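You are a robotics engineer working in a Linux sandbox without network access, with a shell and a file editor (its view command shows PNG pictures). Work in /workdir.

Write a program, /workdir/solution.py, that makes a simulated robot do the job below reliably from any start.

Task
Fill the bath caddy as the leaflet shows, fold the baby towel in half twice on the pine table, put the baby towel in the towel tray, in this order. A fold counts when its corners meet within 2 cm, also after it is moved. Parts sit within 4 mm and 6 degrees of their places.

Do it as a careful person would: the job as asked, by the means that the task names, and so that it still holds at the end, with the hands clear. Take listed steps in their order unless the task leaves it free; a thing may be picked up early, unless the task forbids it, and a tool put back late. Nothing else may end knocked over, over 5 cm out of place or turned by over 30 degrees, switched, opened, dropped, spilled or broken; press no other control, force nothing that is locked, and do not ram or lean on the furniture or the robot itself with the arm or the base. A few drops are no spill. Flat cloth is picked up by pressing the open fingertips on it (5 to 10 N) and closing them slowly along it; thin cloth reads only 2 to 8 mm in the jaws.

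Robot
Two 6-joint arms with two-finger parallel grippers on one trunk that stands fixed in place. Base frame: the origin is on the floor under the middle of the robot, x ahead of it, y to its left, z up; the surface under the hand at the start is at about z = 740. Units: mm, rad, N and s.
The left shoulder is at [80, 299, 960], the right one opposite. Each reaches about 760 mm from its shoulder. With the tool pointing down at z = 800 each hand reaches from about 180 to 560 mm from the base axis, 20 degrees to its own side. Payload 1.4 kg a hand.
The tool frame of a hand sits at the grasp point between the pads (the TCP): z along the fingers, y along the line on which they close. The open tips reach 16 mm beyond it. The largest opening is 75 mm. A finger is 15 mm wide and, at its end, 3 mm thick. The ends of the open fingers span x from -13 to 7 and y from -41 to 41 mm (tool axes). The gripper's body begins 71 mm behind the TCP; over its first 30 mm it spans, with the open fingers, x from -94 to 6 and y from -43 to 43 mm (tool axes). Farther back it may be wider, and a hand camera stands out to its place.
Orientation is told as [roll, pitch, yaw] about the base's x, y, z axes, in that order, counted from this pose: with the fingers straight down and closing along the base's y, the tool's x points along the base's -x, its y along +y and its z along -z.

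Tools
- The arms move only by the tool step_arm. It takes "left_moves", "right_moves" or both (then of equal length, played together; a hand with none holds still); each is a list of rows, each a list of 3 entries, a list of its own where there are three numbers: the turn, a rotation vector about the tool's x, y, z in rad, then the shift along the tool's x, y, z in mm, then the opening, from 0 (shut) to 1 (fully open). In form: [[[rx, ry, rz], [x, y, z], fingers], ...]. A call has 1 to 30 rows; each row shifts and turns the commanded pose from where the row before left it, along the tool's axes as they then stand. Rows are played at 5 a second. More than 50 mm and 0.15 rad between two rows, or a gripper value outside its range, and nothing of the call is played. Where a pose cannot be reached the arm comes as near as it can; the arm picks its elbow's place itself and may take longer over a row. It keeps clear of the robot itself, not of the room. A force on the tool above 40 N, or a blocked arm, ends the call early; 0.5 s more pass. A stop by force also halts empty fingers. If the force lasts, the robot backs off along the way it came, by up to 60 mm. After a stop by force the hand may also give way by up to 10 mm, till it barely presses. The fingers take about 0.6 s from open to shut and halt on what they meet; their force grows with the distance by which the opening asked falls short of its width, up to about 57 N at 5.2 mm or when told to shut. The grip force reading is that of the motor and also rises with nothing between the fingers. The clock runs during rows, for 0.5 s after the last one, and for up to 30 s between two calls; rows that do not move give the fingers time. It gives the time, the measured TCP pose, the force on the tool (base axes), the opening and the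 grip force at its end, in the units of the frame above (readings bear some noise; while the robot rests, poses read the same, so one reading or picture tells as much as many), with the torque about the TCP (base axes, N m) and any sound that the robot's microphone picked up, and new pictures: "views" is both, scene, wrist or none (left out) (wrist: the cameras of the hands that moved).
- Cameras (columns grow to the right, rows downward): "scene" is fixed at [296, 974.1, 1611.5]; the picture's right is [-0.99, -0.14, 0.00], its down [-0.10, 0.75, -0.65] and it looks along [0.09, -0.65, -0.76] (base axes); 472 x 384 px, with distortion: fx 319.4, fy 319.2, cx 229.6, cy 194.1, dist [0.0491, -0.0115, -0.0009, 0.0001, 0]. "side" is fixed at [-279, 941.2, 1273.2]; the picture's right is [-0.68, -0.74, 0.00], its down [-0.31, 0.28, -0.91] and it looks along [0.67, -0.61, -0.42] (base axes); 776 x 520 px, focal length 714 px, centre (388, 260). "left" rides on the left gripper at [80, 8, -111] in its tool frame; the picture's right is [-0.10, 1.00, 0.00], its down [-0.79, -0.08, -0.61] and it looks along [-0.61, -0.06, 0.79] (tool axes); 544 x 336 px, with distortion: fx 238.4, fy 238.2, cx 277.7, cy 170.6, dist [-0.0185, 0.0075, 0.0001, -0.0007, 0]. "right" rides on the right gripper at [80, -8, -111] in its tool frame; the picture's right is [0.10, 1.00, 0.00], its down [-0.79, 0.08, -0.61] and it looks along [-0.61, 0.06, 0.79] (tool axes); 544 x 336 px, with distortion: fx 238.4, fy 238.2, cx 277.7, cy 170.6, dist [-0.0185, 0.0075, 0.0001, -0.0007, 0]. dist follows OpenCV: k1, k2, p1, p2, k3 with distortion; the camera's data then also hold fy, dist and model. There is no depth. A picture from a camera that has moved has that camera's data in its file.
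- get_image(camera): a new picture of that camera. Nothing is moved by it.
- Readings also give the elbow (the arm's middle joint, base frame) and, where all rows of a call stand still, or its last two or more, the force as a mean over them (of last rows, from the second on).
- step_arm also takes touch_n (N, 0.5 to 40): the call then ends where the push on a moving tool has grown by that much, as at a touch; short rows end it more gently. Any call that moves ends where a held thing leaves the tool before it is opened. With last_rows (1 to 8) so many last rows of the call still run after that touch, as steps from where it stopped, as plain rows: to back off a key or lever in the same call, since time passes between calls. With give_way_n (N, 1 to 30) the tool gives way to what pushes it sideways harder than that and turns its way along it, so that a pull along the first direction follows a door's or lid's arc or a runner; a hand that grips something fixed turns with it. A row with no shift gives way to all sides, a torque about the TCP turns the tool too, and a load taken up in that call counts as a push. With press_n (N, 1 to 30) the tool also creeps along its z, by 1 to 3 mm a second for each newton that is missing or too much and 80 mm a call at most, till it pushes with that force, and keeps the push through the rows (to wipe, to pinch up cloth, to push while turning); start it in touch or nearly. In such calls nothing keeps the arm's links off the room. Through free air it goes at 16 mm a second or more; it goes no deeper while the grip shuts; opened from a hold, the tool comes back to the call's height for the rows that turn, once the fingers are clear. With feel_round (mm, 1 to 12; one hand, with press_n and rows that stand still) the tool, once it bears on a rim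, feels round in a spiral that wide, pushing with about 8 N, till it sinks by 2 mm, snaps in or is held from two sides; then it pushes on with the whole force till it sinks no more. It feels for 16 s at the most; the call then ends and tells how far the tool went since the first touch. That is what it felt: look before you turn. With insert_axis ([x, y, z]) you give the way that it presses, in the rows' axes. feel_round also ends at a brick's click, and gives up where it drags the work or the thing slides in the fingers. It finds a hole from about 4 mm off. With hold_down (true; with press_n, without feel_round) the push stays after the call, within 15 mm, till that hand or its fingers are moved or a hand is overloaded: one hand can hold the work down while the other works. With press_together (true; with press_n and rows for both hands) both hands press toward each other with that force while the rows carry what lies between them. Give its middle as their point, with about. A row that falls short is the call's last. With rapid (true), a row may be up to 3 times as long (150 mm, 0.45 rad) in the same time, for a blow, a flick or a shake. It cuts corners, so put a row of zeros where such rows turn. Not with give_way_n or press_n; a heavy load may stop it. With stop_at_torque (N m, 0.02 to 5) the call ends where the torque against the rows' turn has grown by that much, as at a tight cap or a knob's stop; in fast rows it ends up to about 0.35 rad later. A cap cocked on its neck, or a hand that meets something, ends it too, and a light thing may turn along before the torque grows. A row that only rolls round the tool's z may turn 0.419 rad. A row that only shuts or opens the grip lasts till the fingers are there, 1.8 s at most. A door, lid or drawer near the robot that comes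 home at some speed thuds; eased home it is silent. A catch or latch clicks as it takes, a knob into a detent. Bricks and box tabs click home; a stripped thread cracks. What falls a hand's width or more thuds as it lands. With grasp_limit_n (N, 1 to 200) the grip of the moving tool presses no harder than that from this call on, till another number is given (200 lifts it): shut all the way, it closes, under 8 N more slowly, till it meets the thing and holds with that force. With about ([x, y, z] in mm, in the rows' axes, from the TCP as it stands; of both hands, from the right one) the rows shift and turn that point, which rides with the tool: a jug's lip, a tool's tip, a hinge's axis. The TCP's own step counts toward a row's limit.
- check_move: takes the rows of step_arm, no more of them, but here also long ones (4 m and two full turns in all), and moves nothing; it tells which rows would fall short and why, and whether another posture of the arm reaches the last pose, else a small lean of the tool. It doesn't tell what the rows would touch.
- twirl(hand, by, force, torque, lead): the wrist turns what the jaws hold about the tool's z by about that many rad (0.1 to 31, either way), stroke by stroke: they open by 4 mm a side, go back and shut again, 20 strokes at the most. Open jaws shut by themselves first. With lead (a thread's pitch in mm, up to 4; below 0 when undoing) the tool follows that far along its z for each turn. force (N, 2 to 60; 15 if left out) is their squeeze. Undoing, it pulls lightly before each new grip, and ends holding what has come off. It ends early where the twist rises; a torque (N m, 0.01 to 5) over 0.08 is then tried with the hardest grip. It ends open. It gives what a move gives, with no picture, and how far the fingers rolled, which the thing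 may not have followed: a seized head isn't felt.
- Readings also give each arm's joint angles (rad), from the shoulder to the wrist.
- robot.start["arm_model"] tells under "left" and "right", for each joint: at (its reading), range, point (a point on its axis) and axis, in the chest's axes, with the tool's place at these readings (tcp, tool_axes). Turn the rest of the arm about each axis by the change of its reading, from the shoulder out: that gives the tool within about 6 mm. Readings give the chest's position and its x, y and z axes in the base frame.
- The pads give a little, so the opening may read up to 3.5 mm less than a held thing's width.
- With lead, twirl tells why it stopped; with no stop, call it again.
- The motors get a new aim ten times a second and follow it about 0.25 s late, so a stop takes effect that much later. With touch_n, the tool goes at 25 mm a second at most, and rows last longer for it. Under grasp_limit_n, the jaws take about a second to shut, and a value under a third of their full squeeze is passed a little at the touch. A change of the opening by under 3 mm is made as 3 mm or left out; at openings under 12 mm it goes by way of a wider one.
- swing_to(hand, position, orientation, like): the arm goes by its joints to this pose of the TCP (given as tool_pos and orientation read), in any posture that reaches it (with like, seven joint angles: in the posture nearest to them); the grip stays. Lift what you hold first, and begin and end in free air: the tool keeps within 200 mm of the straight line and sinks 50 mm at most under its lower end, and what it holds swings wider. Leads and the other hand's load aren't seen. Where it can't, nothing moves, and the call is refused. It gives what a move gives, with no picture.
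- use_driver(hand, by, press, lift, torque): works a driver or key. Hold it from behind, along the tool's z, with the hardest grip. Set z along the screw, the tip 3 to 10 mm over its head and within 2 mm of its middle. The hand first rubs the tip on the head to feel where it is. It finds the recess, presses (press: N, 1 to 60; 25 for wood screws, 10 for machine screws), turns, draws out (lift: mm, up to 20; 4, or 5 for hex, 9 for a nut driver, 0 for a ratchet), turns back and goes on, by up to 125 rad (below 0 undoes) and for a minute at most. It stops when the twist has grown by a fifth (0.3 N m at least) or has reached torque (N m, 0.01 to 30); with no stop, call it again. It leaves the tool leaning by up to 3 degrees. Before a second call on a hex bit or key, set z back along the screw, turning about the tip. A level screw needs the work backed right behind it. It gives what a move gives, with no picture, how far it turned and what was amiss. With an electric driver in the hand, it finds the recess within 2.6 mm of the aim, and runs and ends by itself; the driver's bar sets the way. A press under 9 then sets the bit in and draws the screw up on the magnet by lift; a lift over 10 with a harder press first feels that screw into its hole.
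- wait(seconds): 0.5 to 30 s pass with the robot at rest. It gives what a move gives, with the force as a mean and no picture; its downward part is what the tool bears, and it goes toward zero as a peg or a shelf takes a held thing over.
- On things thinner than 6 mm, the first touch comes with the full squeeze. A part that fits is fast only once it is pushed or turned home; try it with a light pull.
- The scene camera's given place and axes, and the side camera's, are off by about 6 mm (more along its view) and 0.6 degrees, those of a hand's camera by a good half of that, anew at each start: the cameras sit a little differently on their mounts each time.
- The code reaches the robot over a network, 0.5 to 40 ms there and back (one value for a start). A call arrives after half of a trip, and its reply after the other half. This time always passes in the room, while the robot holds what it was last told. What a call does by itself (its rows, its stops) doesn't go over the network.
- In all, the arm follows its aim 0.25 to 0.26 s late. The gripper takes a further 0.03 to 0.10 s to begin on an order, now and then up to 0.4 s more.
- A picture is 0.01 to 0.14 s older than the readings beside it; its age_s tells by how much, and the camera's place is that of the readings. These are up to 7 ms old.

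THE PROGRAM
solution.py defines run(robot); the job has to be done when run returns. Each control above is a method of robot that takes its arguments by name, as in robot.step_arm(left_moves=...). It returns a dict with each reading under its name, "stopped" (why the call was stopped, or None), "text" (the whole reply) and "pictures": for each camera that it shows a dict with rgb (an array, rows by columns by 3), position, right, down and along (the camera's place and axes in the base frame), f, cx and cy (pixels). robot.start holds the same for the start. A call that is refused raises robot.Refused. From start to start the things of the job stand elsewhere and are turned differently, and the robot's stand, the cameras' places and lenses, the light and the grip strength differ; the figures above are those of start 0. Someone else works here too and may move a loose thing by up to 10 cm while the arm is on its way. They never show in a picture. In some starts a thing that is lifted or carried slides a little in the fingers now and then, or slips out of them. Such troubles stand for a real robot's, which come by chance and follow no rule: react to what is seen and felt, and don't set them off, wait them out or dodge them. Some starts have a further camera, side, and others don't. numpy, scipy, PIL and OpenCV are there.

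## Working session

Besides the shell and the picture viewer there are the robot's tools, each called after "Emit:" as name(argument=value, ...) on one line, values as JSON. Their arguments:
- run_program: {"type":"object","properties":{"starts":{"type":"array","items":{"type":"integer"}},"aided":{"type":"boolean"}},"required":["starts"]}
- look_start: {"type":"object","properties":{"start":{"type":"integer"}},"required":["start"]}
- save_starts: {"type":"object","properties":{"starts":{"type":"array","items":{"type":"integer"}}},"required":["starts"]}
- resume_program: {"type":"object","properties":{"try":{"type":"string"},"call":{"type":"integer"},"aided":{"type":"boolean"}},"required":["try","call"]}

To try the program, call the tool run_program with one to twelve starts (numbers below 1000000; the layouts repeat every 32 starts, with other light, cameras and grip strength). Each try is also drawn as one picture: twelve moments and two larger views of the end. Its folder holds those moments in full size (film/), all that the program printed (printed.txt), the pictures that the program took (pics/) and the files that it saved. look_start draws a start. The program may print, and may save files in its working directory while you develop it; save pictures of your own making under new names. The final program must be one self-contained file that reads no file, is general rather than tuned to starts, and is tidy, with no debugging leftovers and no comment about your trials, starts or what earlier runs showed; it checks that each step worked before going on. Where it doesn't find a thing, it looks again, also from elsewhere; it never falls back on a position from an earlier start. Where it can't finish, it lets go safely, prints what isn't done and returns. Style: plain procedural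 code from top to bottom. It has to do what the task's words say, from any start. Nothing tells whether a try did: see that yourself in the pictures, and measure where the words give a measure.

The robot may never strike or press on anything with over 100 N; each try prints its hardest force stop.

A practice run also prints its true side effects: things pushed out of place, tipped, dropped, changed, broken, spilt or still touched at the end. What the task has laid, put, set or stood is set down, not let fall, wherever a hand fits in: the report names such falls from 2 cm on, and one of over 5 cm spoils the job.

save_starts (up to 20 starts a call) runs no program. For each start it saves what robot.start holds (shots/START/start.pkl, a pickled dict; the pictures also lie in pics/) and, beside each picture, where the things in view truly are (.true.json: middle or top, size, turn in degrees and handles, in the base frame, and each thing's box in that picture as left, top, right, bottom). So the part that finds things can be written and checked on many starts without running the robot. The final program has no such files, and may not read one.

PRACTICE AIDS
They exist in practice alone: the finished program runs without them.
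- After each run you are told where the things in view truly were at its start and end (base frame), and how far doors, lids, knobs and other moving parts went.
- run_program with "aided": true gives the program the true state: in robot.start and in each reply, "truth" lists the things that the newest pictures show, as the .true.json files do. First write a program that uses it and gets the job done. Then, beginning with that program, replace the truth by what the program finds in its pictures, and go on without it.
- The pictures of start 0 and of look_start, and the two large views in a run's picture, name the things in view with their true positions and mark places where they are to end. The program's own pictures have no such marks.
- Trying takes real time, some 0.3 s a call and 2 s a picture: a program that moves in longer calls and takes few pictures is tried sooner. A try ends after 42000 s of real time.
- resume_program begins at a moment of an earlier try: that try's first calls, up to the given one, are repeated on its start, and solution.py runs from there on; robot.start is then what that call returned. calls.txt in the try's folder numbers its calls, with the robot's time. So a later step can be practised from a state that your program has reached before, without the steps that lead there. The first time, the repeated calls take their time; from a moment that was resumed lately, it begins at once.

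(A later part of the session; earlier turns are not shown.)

Emit:
run_program(starts=[0,4,8,10,12,14,17,18,19,20,22,31], aided=true)

```text
start 0: the program ran to its end; ended at 285 s after 208 calls; force stops 0; side effects: none; picture: runs/077_start0/film.png
truly, at the start (base frame, mm): bath caddy middle [535.0, 350.0, 760.0], turned -96.0 degrees; bath foam bottle middle [329.0, 742.0, 802.0], turned -82.0 degrees; shampoo bottle middle [398.0, 497.0, 799.0], turned 45.0 degrees; body milk bottle middle [586.0, 595.0, 794.0], turned -105.0 degrees; massage oil bottle middle [407.0, 654.0, 789.0], turned -15.0 degrees; caddy divider middle [275.0, 595.0, 769.0], turned -67.0 degrees; caddy divider middle [296.0, 547.0, 769.0], turned -67.0 degrees; baby soap middle [467.0, 604.0, 752.0], turned -3.0 degrees; cream jar middle [325.0, 388.0, 763.0], turned 55.0 degrees; little duck middle [311.0, 294.0, 764.0], turned -144.0 degrees; baby hairbrush middle [286.0, 206.0, 805.0], turned -85.0 degrees; bath thermometer middle [348.0, 215.0, 797.0], turned -85.0 degrees; baby towel middle [433.0, 47.0, 745.0], its own corners [[263.0, 175.0, 743.0], [266.0, -84.0, 743.0], [602.0, -59.0, 743.0], [602.0, 167.0, 743.0]], 95% lying open; pine table top [595.0, 200.0, 740.0], turned -90.0 degrees; towel tray top [487.0, -239.0, 744.0], turned -77.0 degrees; brush block middle [317.0, 212.0, 756.0], turned -85.0 degrees
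truly, at the end (base frame, mm): bath caddy middle [535.0, 350.0, 760.0], turned -96.0 degrees; bath foam bottle middle [329.0, 742.0, 802.0], turned -82.0 degrees; shampoo bottle middle [398.0, 497.0, 799.0], turned 45.0 degrees; body milk bottle middle [586.0, 595.0, 794.0], turned -105.0 degrees; massage oil bottle middle [407.0, 654.0, 789.0], turned -15.0 degrees; caddy divider middle [275.0, 595.0, 769.0], turned -67.0 degrees; caddy divider middle [296.0, 547.0, 769.0], turned -67.0 degrees; baby soap middle [467.0, 604.0, 752.0], turned -3.0 degrees; cream jar middle [325.0, 388.0, 763.0], turned 55.0 degrees; little duck middle [311.0, 294.0, 764.0], turned -144.0 degrees; baby hairbrush middle [286.0, 206.0, 805.0], turned -85.0 degrees; bath thermometer middle [348.0, 215.0, 797.0], turned -85.0 degrees; baby towel middle [486.0, -218.0, 756.0], its own corners [[539.0, -138.0, 754.0], [557.0, -151.0, 758.0], [565.0, -161.0, 765.0], [548.0, -137.0, 747.0]], 28% lying open; pine table top [595.0, 200.0, 740.0], turned -90.0 degrees; towel tray top [487.0, -239.0, 744.0], turned -77.0 degrees; towel tray middle [487.0, -239.0, 754.0], turned -77.0 degrees

start 4: the program ran to its end; ended at 341 s after 236 calls; force stops 0; side effects: bp brush block tipped; picture: runs/077_start4/film.png
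truly, at the start (base frame, mm): bath caddy middle [539.0, 335.0, 760.0], turned -95.0 degrees; bath foam bottle middle [460.0, 696.0, 802.0], turned -129.0 degrees; shampoo bottle middle [263.0, 418.0, 799.0], turned -34.0 degrees; body milk bottle middle [398.0, 594.0, 794.0], turned -154.0 degrees; massage oil bottle middle [353.0, 758.0, 789.0], turned 15.0 degrees; caddy divider middle [390.0, 489.0, 769.0], turned -122.0 degrees; caddy divider middle [362.0, 444.0, 769.0], turned -122.0 degrees; baby soap middle [248.0, 296.0, 752.0], turned -93.0 degrees; cream jar middle [630.0, 552.0, 763.0], turned -100.0 degrees; little duck middle [358.0, 310.0, 764.0], turned -79.0 degrees; baby hairbrush middle [251.0, 207.0, 805.0], turned -80.0 degrees; bath thermometer middle [311.0, 221.0, 797.0], turned -80.0 degrees; baby towel middle [388.0, 58.0, 745.0], its own corners [[225.0, 191.0, 748.0], [216.0, -66.0, 743.0], [552.0, -55.0, 743.0], [561.0, 172.0, 743.0]], 95% lying open; pine table top [595.0, 200.0, 740.0], turned -90.0 degrees; towel tray top [491.0, -267.0, 744.0], turned -57.0 degrees; brush block middle [281.0, 215.0, 756.0], turned -80.0 degrees
truly, at the end (base frame, mm): bath caddy middle [539.0, 335.0, 760.0], turned -95.0 degrees; bath foam bottle middle [460.0, 696.0, 802.0], turned -129.0 degrees; shampoo bottle middle [263.0, 418.0, 799.0], turned -34.0 degrees; body milk bottle middle [398.0, 594.0, 794.0], turned -154.0 degrees; massage oil bottle middle [353.0, 758.0, 789.0], turned 15.0 degrees; caddy divider middle [390.0, 489.0, 769.0], turned -122.0 degrees; caddy divider middle [362.0, 444.0, 769.0], turned -122.0 degrees; baby soap middle [248.0, 296.0, 752.0], turned -93.0 degrees; cream jar middle [630.0, 552.0, 763.0], turned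 -100.0 degrees; little duck middle [358.0, 310.0, 764.0], turned -79.0 degrees; baby hairbrush middle [319.0, -96.0, 757.0], turned 111.0 degrees; baby towel middle [486.0, -255.0, 760.0], its own corners [[493.0, -163.0, 751.0], [515.0, -152.0, 769.0], [510.0, -173.0, 770.0], [486.0, -168.0, 747.0]], 27% lying open; pine table top [595.0, 200.0, 740.0], turned -90.0 degrees; towel tray top [491.0, -268.0, 744.0], turned -57.0 degrees; towel tray middle [491.0, -268.0, 754.0], turned -57.0 degrees; brush block middle [304.0, -165.0, 762.0], turned 47.0 degrees

start 8: the program ran to its end; ended at 340 s after 238 calls; force stops 0; side effects: none; picture: runs/077_start8/film.png
truly, at the start (base frame, mm): bath caddy middle [609.0, 425.0, 760.0], turned -110.0 degrees; bath foam bottle middle [429.0, 813.0, 802.0], turned -140.0 degrees; shampoo bottle middle [636.0, 680.0, 799.0], turned -35.0 degrees; body milk bottle middle [454.0, 548.0, 794.0], turned 171.0 degrees; massage oil bottle middle [529.0, 692.0, 789.0], turned -123.0 degrees; caddy divider middle [377.0, 646.0, 769.0], turned -93.0 degrees; caddy divider middle [374.0, 594.0, 769.0], turned -93.0 degrees; baby soap middle [436.0, 396.0, 752.0], turned -131.0 degrees; cream jar middle [512.0, 810.0, 763.0], turned 98.0 degrees; little duck middle [370.0, 494.0, 764.0], turned 167.0 degrees; baby hairbrush middle [387.0, 281.0, 805.0], turned -73.0 degrees; bath thermometer middle [446.0, 302.0, 797.0], turned -73.0 degrees; baby towel middle [490.0, 90.0, 745.0], its own corners [[313.0, 207.0, 743.0], [332.0, -51.0, 743.0], [665.0, -5.0, 743.0], [651.0, 220.0, 743.0]], 96% lying open; pine table top [695.0, 250.0, 740.0], turned -90.0 degrees; towel tray top [477.0, -176.0, 744.0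], turned -101.0 degrees; slotted block middle [376.0, 620.0, 750.0], turned -93.0 degrees
truly, at the end (base frame, mm): bath caddy middle [609.0, 425.0, 760.0], turned -110.0 degrees; bath foam bottle middle [429.0, 813.0, 802.0], turned -140.0 degrees; shampoo bottle middle [636.0, 680.0, 799.0], turned -35.0 degrees; body milk bottle middle [454.0, 548.0, 794.0], turned 171.0 degrees; massage oil bottle middle [529.0, 692.0, 789.0], turned -123.0 degrees; caddy divider middle [377.0, 646.0, 769.0], turned -93.0 degrees; caddy divider middle [374.0, 594.0, 769.0], turned -93.0 degrees; baby soap middle [436.0, 396.0, 752.0], turned -131.0 degrees; cream jar middle [512.0, 810.0, 763.0], turned 98.0 degrees; little duck middle [370.0, 494.0, 764.0], turned 167.0 degrees; baby hairbrush middle [387.0, 281.0, 805.0], turned -73.0 degrees; bath thermometer middle [446.0, 302.0, 797.0], turned -73.0 degrees; baby towel middle [469.0, -167.0, 756.0], its own corners [[529.0, -96.0, 758.0], [534.0, -96.0, 767.0], [537.0, -107.0, 767.0], [543.0, -101.0, 747.0]], 27% lying open; pine table top [695.0, 250.0, 740.0], turned -90.0 degrees; towel tray top [477.0, -176.0, 744.0], turned -101.0 degrees; towel tray middle [477.0, -176.0, 754.0], turned -101.0 degrees

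start 10: the program ran to its end; ended at 292 s after 208 calls; force stops 0; side effects: none; picture: runs/077_start10/film.png
truly, at the start (base frame, mm): bath caddy middle [509.0, 408.0, 760.0], turned -90.0 degrees; bath foam bottle middle [640.0, 632.0, 802.0], turned 59.0 degrees; shampoo bottle middle [447.0, 669.0, 799.0], turned 23.0 degrees; body milk bottle middle [631.0, 406.0, 794.0], turned -1.0 degrees; massage oil bottle middle [287.0, 553.0, 789.0], turned -96.0 degrees; caddy divider middle [318.0, 673.0, 769.0], turned -83.0 degrees; caddy divider middle [325.0, 622.0, 769.0], turned -83.0 degrees; baby soap middle [361.0, 499.0, 752.0], turned -90.0 degrees; cream jar middle [613.0, 723.0, 763.0], turned -1.0 degrees; little duck middle [292.0, 465.0, 764.0], turned 53.0 degrees; baby hairbrush middle [305.0, 357.0, 805.0], turned -74.0 degrees; bath thermometer middle [363.0, 377.0, 797.0], turned -74.0 degrees; baby towel middle [440.0, 95.0, 745.0], its own corners [[278.0, 233.0, 743.0], [266.0, -26.0, 743.0], [602.0, -21.0, 743.0], [616.0, 205.0, 743.0]], 96% lying open; pine table top [645.0, 250.0, 740.0], turned -90.0 degrees; towel tray top [416.0, -143.0, 744.0], turned -85.0 degrees; brush block middle [334.0, 368.0, 756.0], turned -74.0 degrees
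truly, at the end (base frame, mm): bath caddy middle [509.0, 408.0, 760.0], turned -90.0 degrees; bath foam bottle middle [640.0, 632.0, 802.0], turned 59.0 degrees; shampoo bottle middle [447.0, 669.0, 799.0], turned 23.0 degrees; body milk bottle middle [631.0, 406.0, 794.0], turned -1.0 degrees; massage oil bottle middle [287.0, 553.0, 789.0], turned -96.0 degrees; caddy divider middle [318.0, 673.0, 769.0], turned -83.0 degrees; caddy divider middle [325.0, 622.0, 769.0], turned -83.0 degrees; baby soap middle [361.0, 499.0, 752.0], turned -90.0 degrees; cream jar middle [613.0, 723.0, 763.0], turned -1.0 degrees; little duck middle [292.0, 465.0, 764.0], turned 53.0 degrees; baby hairbrush middle [305.0, 357.0, 805.0], turned -74.0 degrees; bath thermometer middle [363.0, 377.0, 797.0], turned -74.0 degrees; baby towel middle [413.0, -133.0, 757.0], its own corners [[470.0, -60.0, 754.0], [476.0, -50.0, 756.0], [483.0, -58.0, 769.0], [476.0, -64.0, 747.0]], 28% lying open; pine table top [645.0, 250.0, 740.0], turned -90.0 degrees; towel tray top [416.0, -143.0, 744.0], turned -85.0 degrees; towel tray middle [416.0, -143.0, 754.0], turned -85.0 degrees

start 12: the program ran to its end; ended at 340 s after 240 calls; force stops 0; side effects: none; picture: runs/077_start12/film.png
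truly, at the start (base frame, mm): bath caddy middle [484.0, 403.0, 760.0], turned 88.0 degrees; bath foam bottle middle [523.0, 753.0, 802.0], turned 4.0 degrees; shampoo bottle middle [447.0, 830.0, 799.0], turned -149.0 degrees; body milk bottle middle [346.0, 830.0, 794.0], turned 177.0 degrees; massage oil bottle middle [540.0, 575.0, 789.0], turned -28.0 degrees; caddy divider middle [381.0, 669.0, 769.0], turned -87.0 degrees; caddy divider middle [384.0, 618.0, 769.0], turned -87.0 degrees; baby soap middle [271.0, 674.0, 752.0], turned -137.0 degrees; cream jar middle [339.0, 517.0, 763.0], turned 33.0 degrees; little duck middle [244.0, 572.0, 764.0], turned 155.0 degrees; baby hairbrush middle [219.0, 346.0, 805.0], turned -121.0 degrees; bath thermometer middle [274.0, 317.0, 797.0], turned -121.0 degrees; baby towel middle [360.0, 100.0, 745.0], its own corners [[191.0, 228.0, 743.0], [193.0, -31.0, 743.0], [529.0, -6.0, 743.0], [529.0, 219.0, 743.0]], 97% lying open; pine table top [545.0, 250.0, 740.0], turned -90.0 degrees; towel tray top [343.0, -177.0, 744.0], turned -110.0 degrees; brush block middle [247.0, 333.0, 756.0], turned -121.0 degrees
truly, at the end (base frame, mm): bath caddy middle [484.0, 403.0, 760.0], turned 88.0 degrees; bath foam bottle middle [523.0, 753.0, 802.0], turned 4.0 degrees; shampoo bottle middle [447.0, 830.0, 799.0], turned -149.0 degrees; body milk bottle middle [346.0, 830.0, 794.0], turned 177.0 degrees; massage oil bottle middle [540.0, 575.0, 789.0], turned -28.0 degrees; caddy divider middle [381.0, 669.0, 769.0], turned -87.0 degrees; caddy divider middle [384.0, 618.0, 769.0], turned -87.0 degrees; baby soap middle [271.0, 674.0, 752.0], turned -137.0 degrees; cream jar middle [339.0, 517.0, 763.0], turned 33.0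 degrees; little duck middle [244.0, 572.0, 764.0], turned 155.0 degrees; baby hairbrush middle [219.0, 346.0, 805.0], turned -121.0 degrees; bath thermometer middle [274.0, 317.0, 797.0], turned -121.0 degrees; baby towel middle [343.0, -159.0, 756.0], its own corners [[429.0, -116.0, 754.0], [433.0, -117.0, 760.0], [436.0, -135.0, 764.0], [438.0, -120.0, 747.0]], 27% lying open; pine table top [545.0, 250.0, 740.0], turned -90.0 degrees; towel tray top [343.0, -177.0, 744.0], turned -110.0 degrees; brush block middle [247.0, 333.0, 756.0], turned -121.0 degrees

start 14: the program ran to its end; ended at 293 s after 211 calls; force stops 1, the hardest at 40 N; side effects: none; picture: runs/077_start14/film.png
truly, at the start (base frame, mm): bath caddy middle [459.0, 358.0, 760.0], turned -90.0 degrees; bath foam bottle middle [450.0, 593.0, 802.0], turned -7.0 degrees; shampoo bottle middle [599.0, 280.0, 799.0], turned -53.0 degrees; body milk bottle middle [704.0, 597.0, 794.0], turned -14.0 degrees; massage oil bottle middle [530.0, 577.0, 789.0], turned 54.0 degrees; caddy divider middle [353.0, 660.0, 769.0], turned -70.0 degrees; caddy divider middle [371.0, 611.0, 769.0], turned -70.0 degrees; baby soap middle [262.0, 690.0, 752.0], turned -71.0 degrees; cream jar middle [367.0, 543.0, 763.0], turned -175.0 degrees; little duck middle [263.0, 345.0, 764.0], turned -36.0 degrees; baby hairbrush middle [252.0, 247.0, 805.0], turned -108.0 degrees; bath thermometer middle [312.0, 230.0, 797.0], turned -108.0 degrees; baby towel middle [408.0, 41.0, 745.0], its own corners [[239.0, 170.0, 743.0], [240.0, -89.0, 743.0], [576.0, -66.0, 743.0], [578.0, 160.0, 743.0]], 96% lying open; pine table top [595.0, 200.0, 740.0], turned -90.0 degrees; towel tray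 top [365.0, -214.0, 744.0], turned -97.0 degrees; slotted block middle [362.0, 636.0, 750.0], turned -70.0 degrees
truly, at the end (base frame, mm): bath caddy middle [459.0, 358.0, 760.0], turned -90.0 degrees; bath foam bottle middle [450.0, 593.0, 802.0], turned -7.0 degrees; shampoo bottle middle [599.0, 280.0, 799.0], turned -53.0 degrees; body milk bottle middle [704.0, 597.0, 794.0], turned -14.0 degrees; massage oil bottle middle [530.0, 577.0, 789.0], turned 54.0 degrees; caddy divider middle [353.0, 660.0, 769.0], turned -70.0 degrees; caddy divider middle [371.0, 611.0, 769.0], turned -70.0 degrees; baby soap middle [262.0, 690.0, 752.0], turned -71.0 degrees; cream jar middle [367.0, 543.0, 763.0], turned -175.0 degrees; little duck middle [263.0, 345.0, 764.0], turned -36.0 degrees; baby hairbrush middle [252.0, 247.0, 805.0], turned -108.0 degrees; bath thermometer middle [312.0, 230.0, 797.0], turned -108.0 degrees; baby towel middle [364.0, -200.0, 756.0], its own corners [[434.0, -138.0, 756.0], [432.0, -134.0, 759.0], [441.0, -152.0, 773.0], [441.0, -137.0, 747.0]], 27% lying open; pine table top [595.0, 200.0, 740.0], turned -90.0 degrees; towel tray top [365.0, -214.0, 744.0], turned -97.0 degrees; towel tray middle [365.0, -214.0, 754.0], turned -97.0 degrees
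While pressing on the towel: stopped in row 3 (right hand): the force on the tool passed its limit at 40 N (the readings are from after the stop); the commanded pose is now the measured one

start 17: the program ran to its end; ended at 291 s after 209 calls; force stops 0; side effects: none; picture: runs/077_start17/film.png
truly, at the start (base frame, mm): bath caddy middle [519.0, 284.0, 760.0], turned 97.0 degrees; bath foam bottle middle [575.0, 479.0, 802.0], turned -32.0 degrees; shampoo bottle middle [468.0, 512.0, 799.0], turned 53.0 degrees; body milk bottle middle [409.0, 594.0, 794.0], turned 105.0 degrees; massage oil bottle middle [341.0, 575.0, 789.0], turned 155.0 degrees; caddy divider middle [335.0, 464.0, 769.0], turned -91.0 degrees; caddy divider middle [334.0, 412.0, 769.0], turned -91.0 degrees; baby soap middle [256.0, 406.0, 752.0], turned -69.0 degrees; cream jar middle [243.0, 310.0, 763.0], turned -121.0 degrees; little duck middle [371.0, 298.0, 764.0], turned 44.0 degrees; baby hairbrush middle [268.0, 189.0, 805.0], turned -85.0 degrees; bath thermometer middle [330.0, 197.0, 797.0], turned -85.0 degrees; baby towel middle [410.0, 0.0, 745.0], its own corners [[241.0, 128.0, 743.0], [243.0, -131.0, 743.0], [579.0, -106.0, 743.0], [579.0, 119.0, 743.0]], 97% lying open; pine table top [595.0, 150.0, 740.0], turned -90.0 degrees; towel tray top [455.0, -301.0, 744.0], turned -88.0 degrees; brush block middle [299.0, 194.0, 756.0], turned -85.0 degrees
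truly, at the end (base frame, mm): bath caddy middle [519.0, 284.0, 760.0], turned 97.0 degrees; bath foam bottle middle [575.0, 479.0, 802.0], turned -32.0 degrees; shampoo bottle middle [468.0, 512.0, 799.0], turned 53.0 degrees; body milk bottle middle [409.0, 594.0, 794.0], turned 105.0 degrees; massage oil bottle middle [341.0, 575.0, 789.0], turned 155.0 degrees; caddy divider middle [335.0, 464.0, 769.0], turned -91.0 degrees; caddy divider middle [334.0, 412.0, 769.0], turned -91.0 degrees; baby soap middle [256.0, 406.0, 752.0], turned -69.0 degrees; cream jar middle [243.0, 310.0, 763.0], turned -121.0 degrees; little duck middle [371.0, 298.0, 764.0], turned 44.0 degrees; baby hairbrush middle [268.0, 189.0, 805.0], turned -85.0 degrees; bath thermometer middle [330.0, 197.0, 797.0], turned -85.0 degrees; baby towel middle [451.0, -281.0, 756.0], its own corners [[511.0, -211.0, 753.0], [523.0, -210.0, 759.0], [537.0, -235.0, 762.0], [517.0, -212.0, 747.0]], 28% lying open; pine table top [595.0, 150.0, 740.0], turned -90.0 degrees; towel tray top [455.0, -301.0, 744.0], turned -88.0 degrees; towel tray middle [455.0, -301.0, 754.0], turned -88.0 degrees

start 18: the program ran to its end; ended at 336 s after 236 calls; force stops 0; side effects: none; picture: runs/077_start18/film.png
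truly, at the start (base frame, mm): bath caddy middle [492.0, 425.0, 760.0], turned -98.0 degrees; bath foam bottle middle [597.0, 729.0, 802.0], turned 87.0 degrees; shampoo bottle middle [433.0, 609.0, 799.0], turned -11.0 degrees; body milk bottle middle [359.0, 558.0, 794.0], turned -136.0 degrees; massage oil bottle middle [365.0, 407.0, 789.0], turned 169.0 degrees; caddy divider middle [317.0, 724.0, 769.0], turned -87.0 degrees; caddy divider middle [319.0, 672.0, 769.0], turned -87.0 degrees; baby soap middle [217.0, 711.0, 752.0], turned 177.0 degrees; cream jar middle [215.0, 570.0, 763.0], turned 36.0 degrees; little duck middle [253.0, 446.0, 764.0], turned -166.0 degrees; baby hairbrush middle [203.0, 316.0, 805.0], turned -70.0 degrees; bath thermometer middle [260.0, 340.0, 797.0], turned -70.0 degrees; baby towel middle [384.0, 155.0, 745.0], its own corners [[211.0, 279.0, 743.0], [220.0, 19.0, 743.0], [555.0, 53.0, 743.0], [550.0, 279.0, 743.0]], 95% lying open; pine table top [545.0, 300.0, 740.0], turned -90.0 degrees; towel tray top [381.0, -110.0, 744.0], turned -76.0 degrees; towel tray middle [381.0, -110.0, 754.0], turned -76.0 degrees
truly, at the end (base frame, mm): bath caddy middle [492.0, 425.0, 760.0], turned -98.0 degrees; bath foam bottle middle [597.0, 729.0, 802.0], turned 87.0 degrees; shampoo bottle middle [433.0, 609.0, 799.0], turned -11.0 degrees; body milk bottle middle [359.0, 558.0, 794.0], turned -136.0 degrees; massage oil bottle middle [365.0, 407.0, 789.0], turned 169.0 degrees; caddy divider middle [317.0, 724.0, 769.0], turned -87.0 degrees; caddy divider middle [319.0, 672.0, 769.0], turned -87.0 degrees; baby soap middle [217.0, 711.0, 752.0], turned 177.0 degrees; cream jar middle [215.0, 570.0, 763.0], turned 36.0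 degrees; little duck middle [253.0, 446.0, 764.0], turned -166.0 degrees; baby hairbrush middle [203.0, 316.0, 805.0], turned -70.0 degrees; bath thermometer middle [260.0, 340.0, 797.0], turned -70.0 degrees; baby towel middle [372.0, -99.0, 756.0], its own corners [[415.0, -11.0, 753.0], [417.0, -9.0, 759.0], [428.0, -23.0, 765.0], [422.0, -10.0, 747.0]], 27% lying open; pine table top [545.0, 300.0, 740.0], turned -90.0 degrees; towel tray top [381.0, -110.0, 744.0], turned -76.0 degrees; brush block middle [231.0, 329.0, 756.0], turned -70.0 degrees

start 19: the program ran to its end; ended at 344 s after 243 calls; force stops 0; side effects: none; picture: runs/077_start19/film.png
truly, at the start (base frame, mm): bath caddy middle [559.0, 358.0, 760.0], turned -90.0 degrees; bath foam bottle middle [680.0, 443.0, 802.0], turned -100.0 degrees; shampoo bottle middle [680.0, 542.0, 799.0], turned 16.0 degrees; body milk bottle middle [313.0, 601.0, 794.0], turned -131.0 degrees; massage oil bottle middle [398.0, 331.0, 789.0], turned -97.0 degrees; caddy divider middle [434.0, 567.0, 769.0], turned -96.0 degrees; caddy divider middle [429.0, 516.0, 769.0], turned -96.0 degrees; baby soap middle [534.0, 633.0, 752.0], turned 151.0 degrees; cream jar middle [347.0, 451.0, 763.0], turned -85.0 degrees; little duck middle [551.0, 539.0, 764.0], turned 176.0 degrees; baby hairbrush middle [345.0, 252.0, 805.0], turned -110.0 degrees; bath thermometer middle [405.0, 233.0, 797.0], turned -110.0 degrees; baby towel middle [575.0, 58.0, 745.0], its own corners [[410.0, 192.0, 743.0], [403.0, -67.0, 743.0], [740.0, -54.0, 743.0], [748.0, 172.0, 743.0]], 95% lying open; pine table top [695.0, 200.0, 740.0], turned -90.0 degrees; towel tray top [543.0, -216.0, 744.0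], turned -103.0 degrees; brush block middle [376.0, 244.0, 756.0], turned -110.0 degrees
truly, at the end (base frame, mm): bath caddy middle [559.0, 358.0, 760.0], turned -90.0 degrees; bath foam bottle middle [680.0, 443.0, 802.0], turned -100.0 degrees; shampoo bottle middle [680.0, 542.0, 799.0], turned 16.0 degrees; body milk bottle middle [313.0, 601.0, 794.0], turned -131.0 degrees; massage oil bottle middle [398.0, 331.0, 789.0], turned -97.0 degrees; caddy divider middle [434.0, 567.0, 769.0], turned -96.0 degrees; caddy divider middle [429.0, 516.0, 769.0], turned -96.0 degrees; baby soap middle [534.0, 633.0, 752.0], turned 151.0 degrees; cream jar middle [347.0, 451.0, 763.0], turned -85.0 degrees; little duck middle [551.0, 539.0, 764.0], turned 176.0 degrees; baby hairbrush middle [345.0, 252.0, 805.0], turned -110.0 degrees; bath thermometer middle [405.0, 233.0, 797.0], turned -110.0 degrees; baby towel middle [543.0, -205.0, 756.0], its own corners [[617.0, -144.0, 757.0], [620.0, -143.0, 763.0], [619.0, -156.0, 772.0], [625.0, -147.0, 747.0]], 27% lying open; pine table top [695.0, 200.0, 740.0], turned -90.0 degrees; towel tray top [543.0, -216.0, 744.0], turned -103.0 degrees; towel tray middle [543.0, -216.0, 754.0], turned -103.0 degrees

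start 20: the program ran to its end; ended at 294 s after 213 calls; force stops 0; side effects: none; picture: runs/077_start20/film.png
truly, at the start (base frame, mm): bath caddy middle [529.0, 210.0, 760.0], turned -75.0 degrees; bath foam bottle middle [444.0, 414.0, 802.0], turned 134.0 degrees; shampoo bottle middle [536.0, 462.0, 799.0], turned -142.0 degrees; body milk bottle middle [675.0, 499.0, 794.0], turned -14.0 degrees; massage oil bottle middle [287.0, 279.0, 789.0], turned 171.0 degrees; caddy divider middle [338.0, 492.0, 769.0], turned -91.0 degrees; caddy divider middle [336.0, 440.0, 769.0], turned -91.0 degrees; baby soap middle [563.0, 586.0, 752.0], turned 81.0 degrees; cream jar middle [352.0, 350.0, 763.0], turned 124.0 degrees; little duck middle [377.0, 270.0, 764.0], turned -147.0 degrees; baby hairbrush middle [293.0, 188.0, 805.0], turned -93.0 degrees; bath thermometer middle [355.0, 188.0, 797.0], turned -93.0 degrees; baby towel middle [475.0, -85.0, 745.0], its own corners [[309.0, 48.0, 743.0], [305.0, -212.0, 743.0], [641.0, -196.0, 743.0], [647.0, 30.0, 743.0]], 96% lying open; pine table top [645.0, 50.0, 740.0], turned -90.0 degrees; towel tray top [532.0, -398.0, 744.0], turned -62.0 degrees; slotted block middle [337.0, 466.0, 750.0], turned -91.0 degrees
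truly, at the end (base frame, mm): bath caddy middle [529.0, 210.0, 760.0], turned -75.0 degrees; bath foam bottle middle [444.0, 414.0, 802.0], turned 134.0 degrees; shampoo bottle middle [536.0, 462.0, 799.0], turned -142.0 degrees; body milk bottle middle [675.0, 499.0, 794.0], turned -14.0 degrees; massage oil bottle middle [287.0, 279.0, 789.0], turned 171.0 degrees; caddy divider middle [338.0, 492.0, 769.0], turned -91.0 degrees; caddy divider middle [336.0, 440.0, 769.0], turned -91.0 degrees; baby soap middle [563.0, 586.0, 752.0], turned 81.0 degrees; cream jar middle [352.0, 350.0, 763.0], turned 124.0 degrees; little duck middle [377.0, 270.0, 764.0], turned -147.0 degrees; baby hairbrush middle [293.0, 188.0, 805.0], turned -93.0 degrees; bath thermometer middle [355.0, 188.0, 797.0], turned -93.0 degrees; baby towel middle [520.0, -391.0, 756.0], its own corners [[534.0, -298.0, 754.0], [537.0, -295.0, 760.0], [550.0, -306.0, 772.0], [539.0, -296.0, 747.0]], 27% lying open; pine table top [645.0, 50.0, 740.0], turned -90.0 degrees; towel tray top [532.0, -398.0, 744.0], turned -62.0 degrees; towel tray middle [532.0, -398.0, 754.0], turned -62.0 degrees

start 22: the program ran to its end; ended at 289 s after 207 calls; force stops 0; side effects: none; picture: runs/077_start22/film.png
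truly, at the start (base frame, mm): bath caddy middle [507.0, 388.0, 760.0], turned 91.0 degrees; bath foam bottle middle [266.0, 440.0, 802.0], turned -114.0 degrees; shampoo bottle middle [411.0, 593.0, 799.0], turned 131.0 degrees; body milk bottle middle [392.0, 801.0, 794.0], turned 27.0 degrees; massage oil bottle middle [511.0, 730.0, 789.0], turned -43.0 degrees; caddy divider middle [294.0, 664.0, 769.0], turned -83.0 degrees; caddy divider middle [301.0, 612.0, 769.0], turned -83.0 degrees; baby soap middle [515.0, 666.0, 752.0], turned 168.0 degrees; cream jar middle [385.0, 432.0, 763.0], turned 147.0 degrees; little duck middle [294.0, 357.0, 764.0], turned -178.0 degrees; baby hairbrush middle [317.0, 267.0, 805.0], turned -99.0 degrees; bath thermometer middle [379.0, 259.0, 797.0], turned -99.0 degrees; baby towel middle [444.0, 97.0, 745.0], its own corners [[274.0, 225.0, 743.0], [277.0, -34.0, 743.0], [613.0, -9.0, 743.0], [613.0, 217.0, 743.0]], 95% lying open; pine table top [595.0, 250.0, 740.0], turned -90.0 degrees; towel tray top [518.0, -165.0, 744.0], turned -69.0 degrees; slotted block middle [297.0, 638.0, 750.0], turned -83.0 degrees
truly, at the end (base frame, mm): bath caddy middle [507.0, 388.0, 760.0], turned 91.0 degrees; bath foam bottle middle [266.0, 440.0, 802.0], turned -114.0 degrees; shampoo bottle middle [411.0, 593.0, 799.0], turned 131.0 degrees; body milk bottle middle [392.0, 801.0, 794.0], turned 27.0 degrees; massage oil bottle middle [511.0, 730.0, 789.0], turned -43.0 degrees; caddy divider middle [294.0, 664.0, 769.0], turned -83.0 degrees; caddy divider middle [301.0, 612.0, 769.0], turned -83.0 degrees; baby soap middle [515.0, 666.0, 752.0], turned 168.0 degrees; cream jar middle [385.0, 432.0, 763.0], turned 147.0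 degrees; little duck middle [294.0, 357.0, 764.0], turned -178.0 degrees; baby hairbrush middle [317.0, 267.0, 805.0], turned -99.0 degrees; bath thermometer middle [379.0, 259.0, 797.0], turned -99.0 degrees; baby towel middle [511.0, -151.0, 756.0], its own corners [[546.0, -61.0, 753.0], [553.0, -58.0, 759.0], [562.0, -70.0, 765.0], [557.0, -61.0, 747.0]], 27% lying open; pine table top [595.0, 250.0, 740.0], turned -90.0 degrees; towel tray top [518.0, -165.0, 744.0], turned -69.0 degrees; towel tray middle [518.0, -165.0, 754.0], turned -69.0 degrees

start 31: the program ran to its end; ended at 297 s after 207 calls; force stops 0; side effects: none; picture: runs/077_start31/film.png
truly, at the start (base frame, mm): bath caddy middle [509.0, 408.0, 760.0], turned -90.0 degrees; bath foam bottle middle [723.0, 521.0, 802.0], turned 11.0 degrees; shampoo bottle middle [512.0, 754.0, 799.0], turned -78.0 degrees; body milk bottle middle [631.0, 451.0, 794.0], turned 102.0 degrees; massage oil bottle middle [339.0, 673.0, 789.0], turned -131.0 degrees; caddy divider middle [443.0, 653.0, 769.0], turned -120.0 degrees; caddy divider middle [417.0, 607.0, 769.0], turned -120.0 degrees; baby soap middle [578.0, 628.0, 752.0], turned 126.0 degrees; cream jar middle [303.0, 498.0, 763.0], turned -23.0 degrees; little duck middle [382.0, 453.0, 764.0], turned -96.0 degrees; baby hairbrush middle [327.0, 341.0, 805.0], turned -98.0 degrees; bath thermometer middle [389.0, 334.0, 797.0], turned -98.0 degrees; baby towel middle [475.0, 118.0, 745.0], its own corners [[301.0, 240.0, 743.0], [313.0, -19.0, 743.0], [647.0, 18.0, 743.0], [640.0, 244.0, 743.0]], 95% lying open; pine table top [645.0, 250.0, 740.0], turned -90.0 degrees; towel tray top [560.0, -205.0, 744.0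], turned -59.0 degrees; slotted block middle [430.0, 630.0, 750.0], turned -120.0 degrees
truly, at the end (base frame, mm): bath caddy middle [509.0, 408.0, 760.0], turned -90.0 degrees; bath foam bottle middle [723.0, 521.0, 802.0], turned 11.0 degrees; shampoo bottle middle [512.0, 754.0, 799.0], turned -78.0 degrees; body milk bottle middle [631.0, 451.0, 794.0], turned 102.0 degrees; massage oil bottle middle [339.0, 673.0, 789.0], turned -131.0 degrees; caddy divider middle [443.0, 653.0, 769.0], turned -120.0 degrees; caddy divider middle [417.0, 607.0, 769.0], turned -120.0 degrees; baby soap middle [578.0, 628.0, 752.0], turned 126.0 degrees; cream jar middle [303.0, 498.0, 763.0], turned -23.0 degrees; little duck middle [382.0, 453.0, 764.0], turned -96.0 degrees; baby hairbrush middle [327.0, 341.0, 805.0], turned -98.0 degrees; bath thermometer middle [389.0, 334.0, 797.0], turned -98.0 degrees; baby towel middle [553.0, -195.0, 756.0], its own corners [[571.0, -97.0, 753.0], [568.0, -97.0, 759.0], [580.0, -110.0, 768.0], [578.0, -93.0, 747.0]], 28% lying open; pine table top [645.0, 250.0, 740.0], turned -90.0 degrees; towel tray top [560.0, -205.0, 744.0], turned -59.0 degrees; towel tray middle [560.0, -205.0, 754.0], turned -59.0 degrees
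```

```bash
cd /workdir && wc -l src/* dev/* && python3 tmp/ts.py 077 | cut -c1-175
```

```text
     21 src/p0_head.py
    343 src/p1_arm.py
     29 src/p1b_solids.py
    270 src/p2_cam.py
    164 src/p3_see.py
    151 src/p4_things.py
    213 src/p5_plan.py
    420 src/p6_caddy.py
    452 src/p7_towel.py
      0 dev/__pycache__
     27 dev/arm0.py
      3 dev/build.sh
     97 dev/cadfit.py
     20 dev/cam0.py
    226 dev/cloth.py
     40 dev/common.py
     30 dev/errfit.py
     39 dev/kin.py
   2063 dev/lib.py
     91 dev/spy.py
    101 dev/spyt.py
     26 dev/t_cal.py
     33 dev/t_err.py
     43 dev/t_err2.py
     34 dev/t_err3.py
     14 dev/tail_f.py
     36 dev/tail_geo.py
     14 dev/tail_l.py
     19 dev/tail_nudge.py
      7 dev/tail_t.py
     15 dev/tail_x.py
     60 dev/watch.py
   5101 totalwc: dev/__pycache__: Is a directory
```

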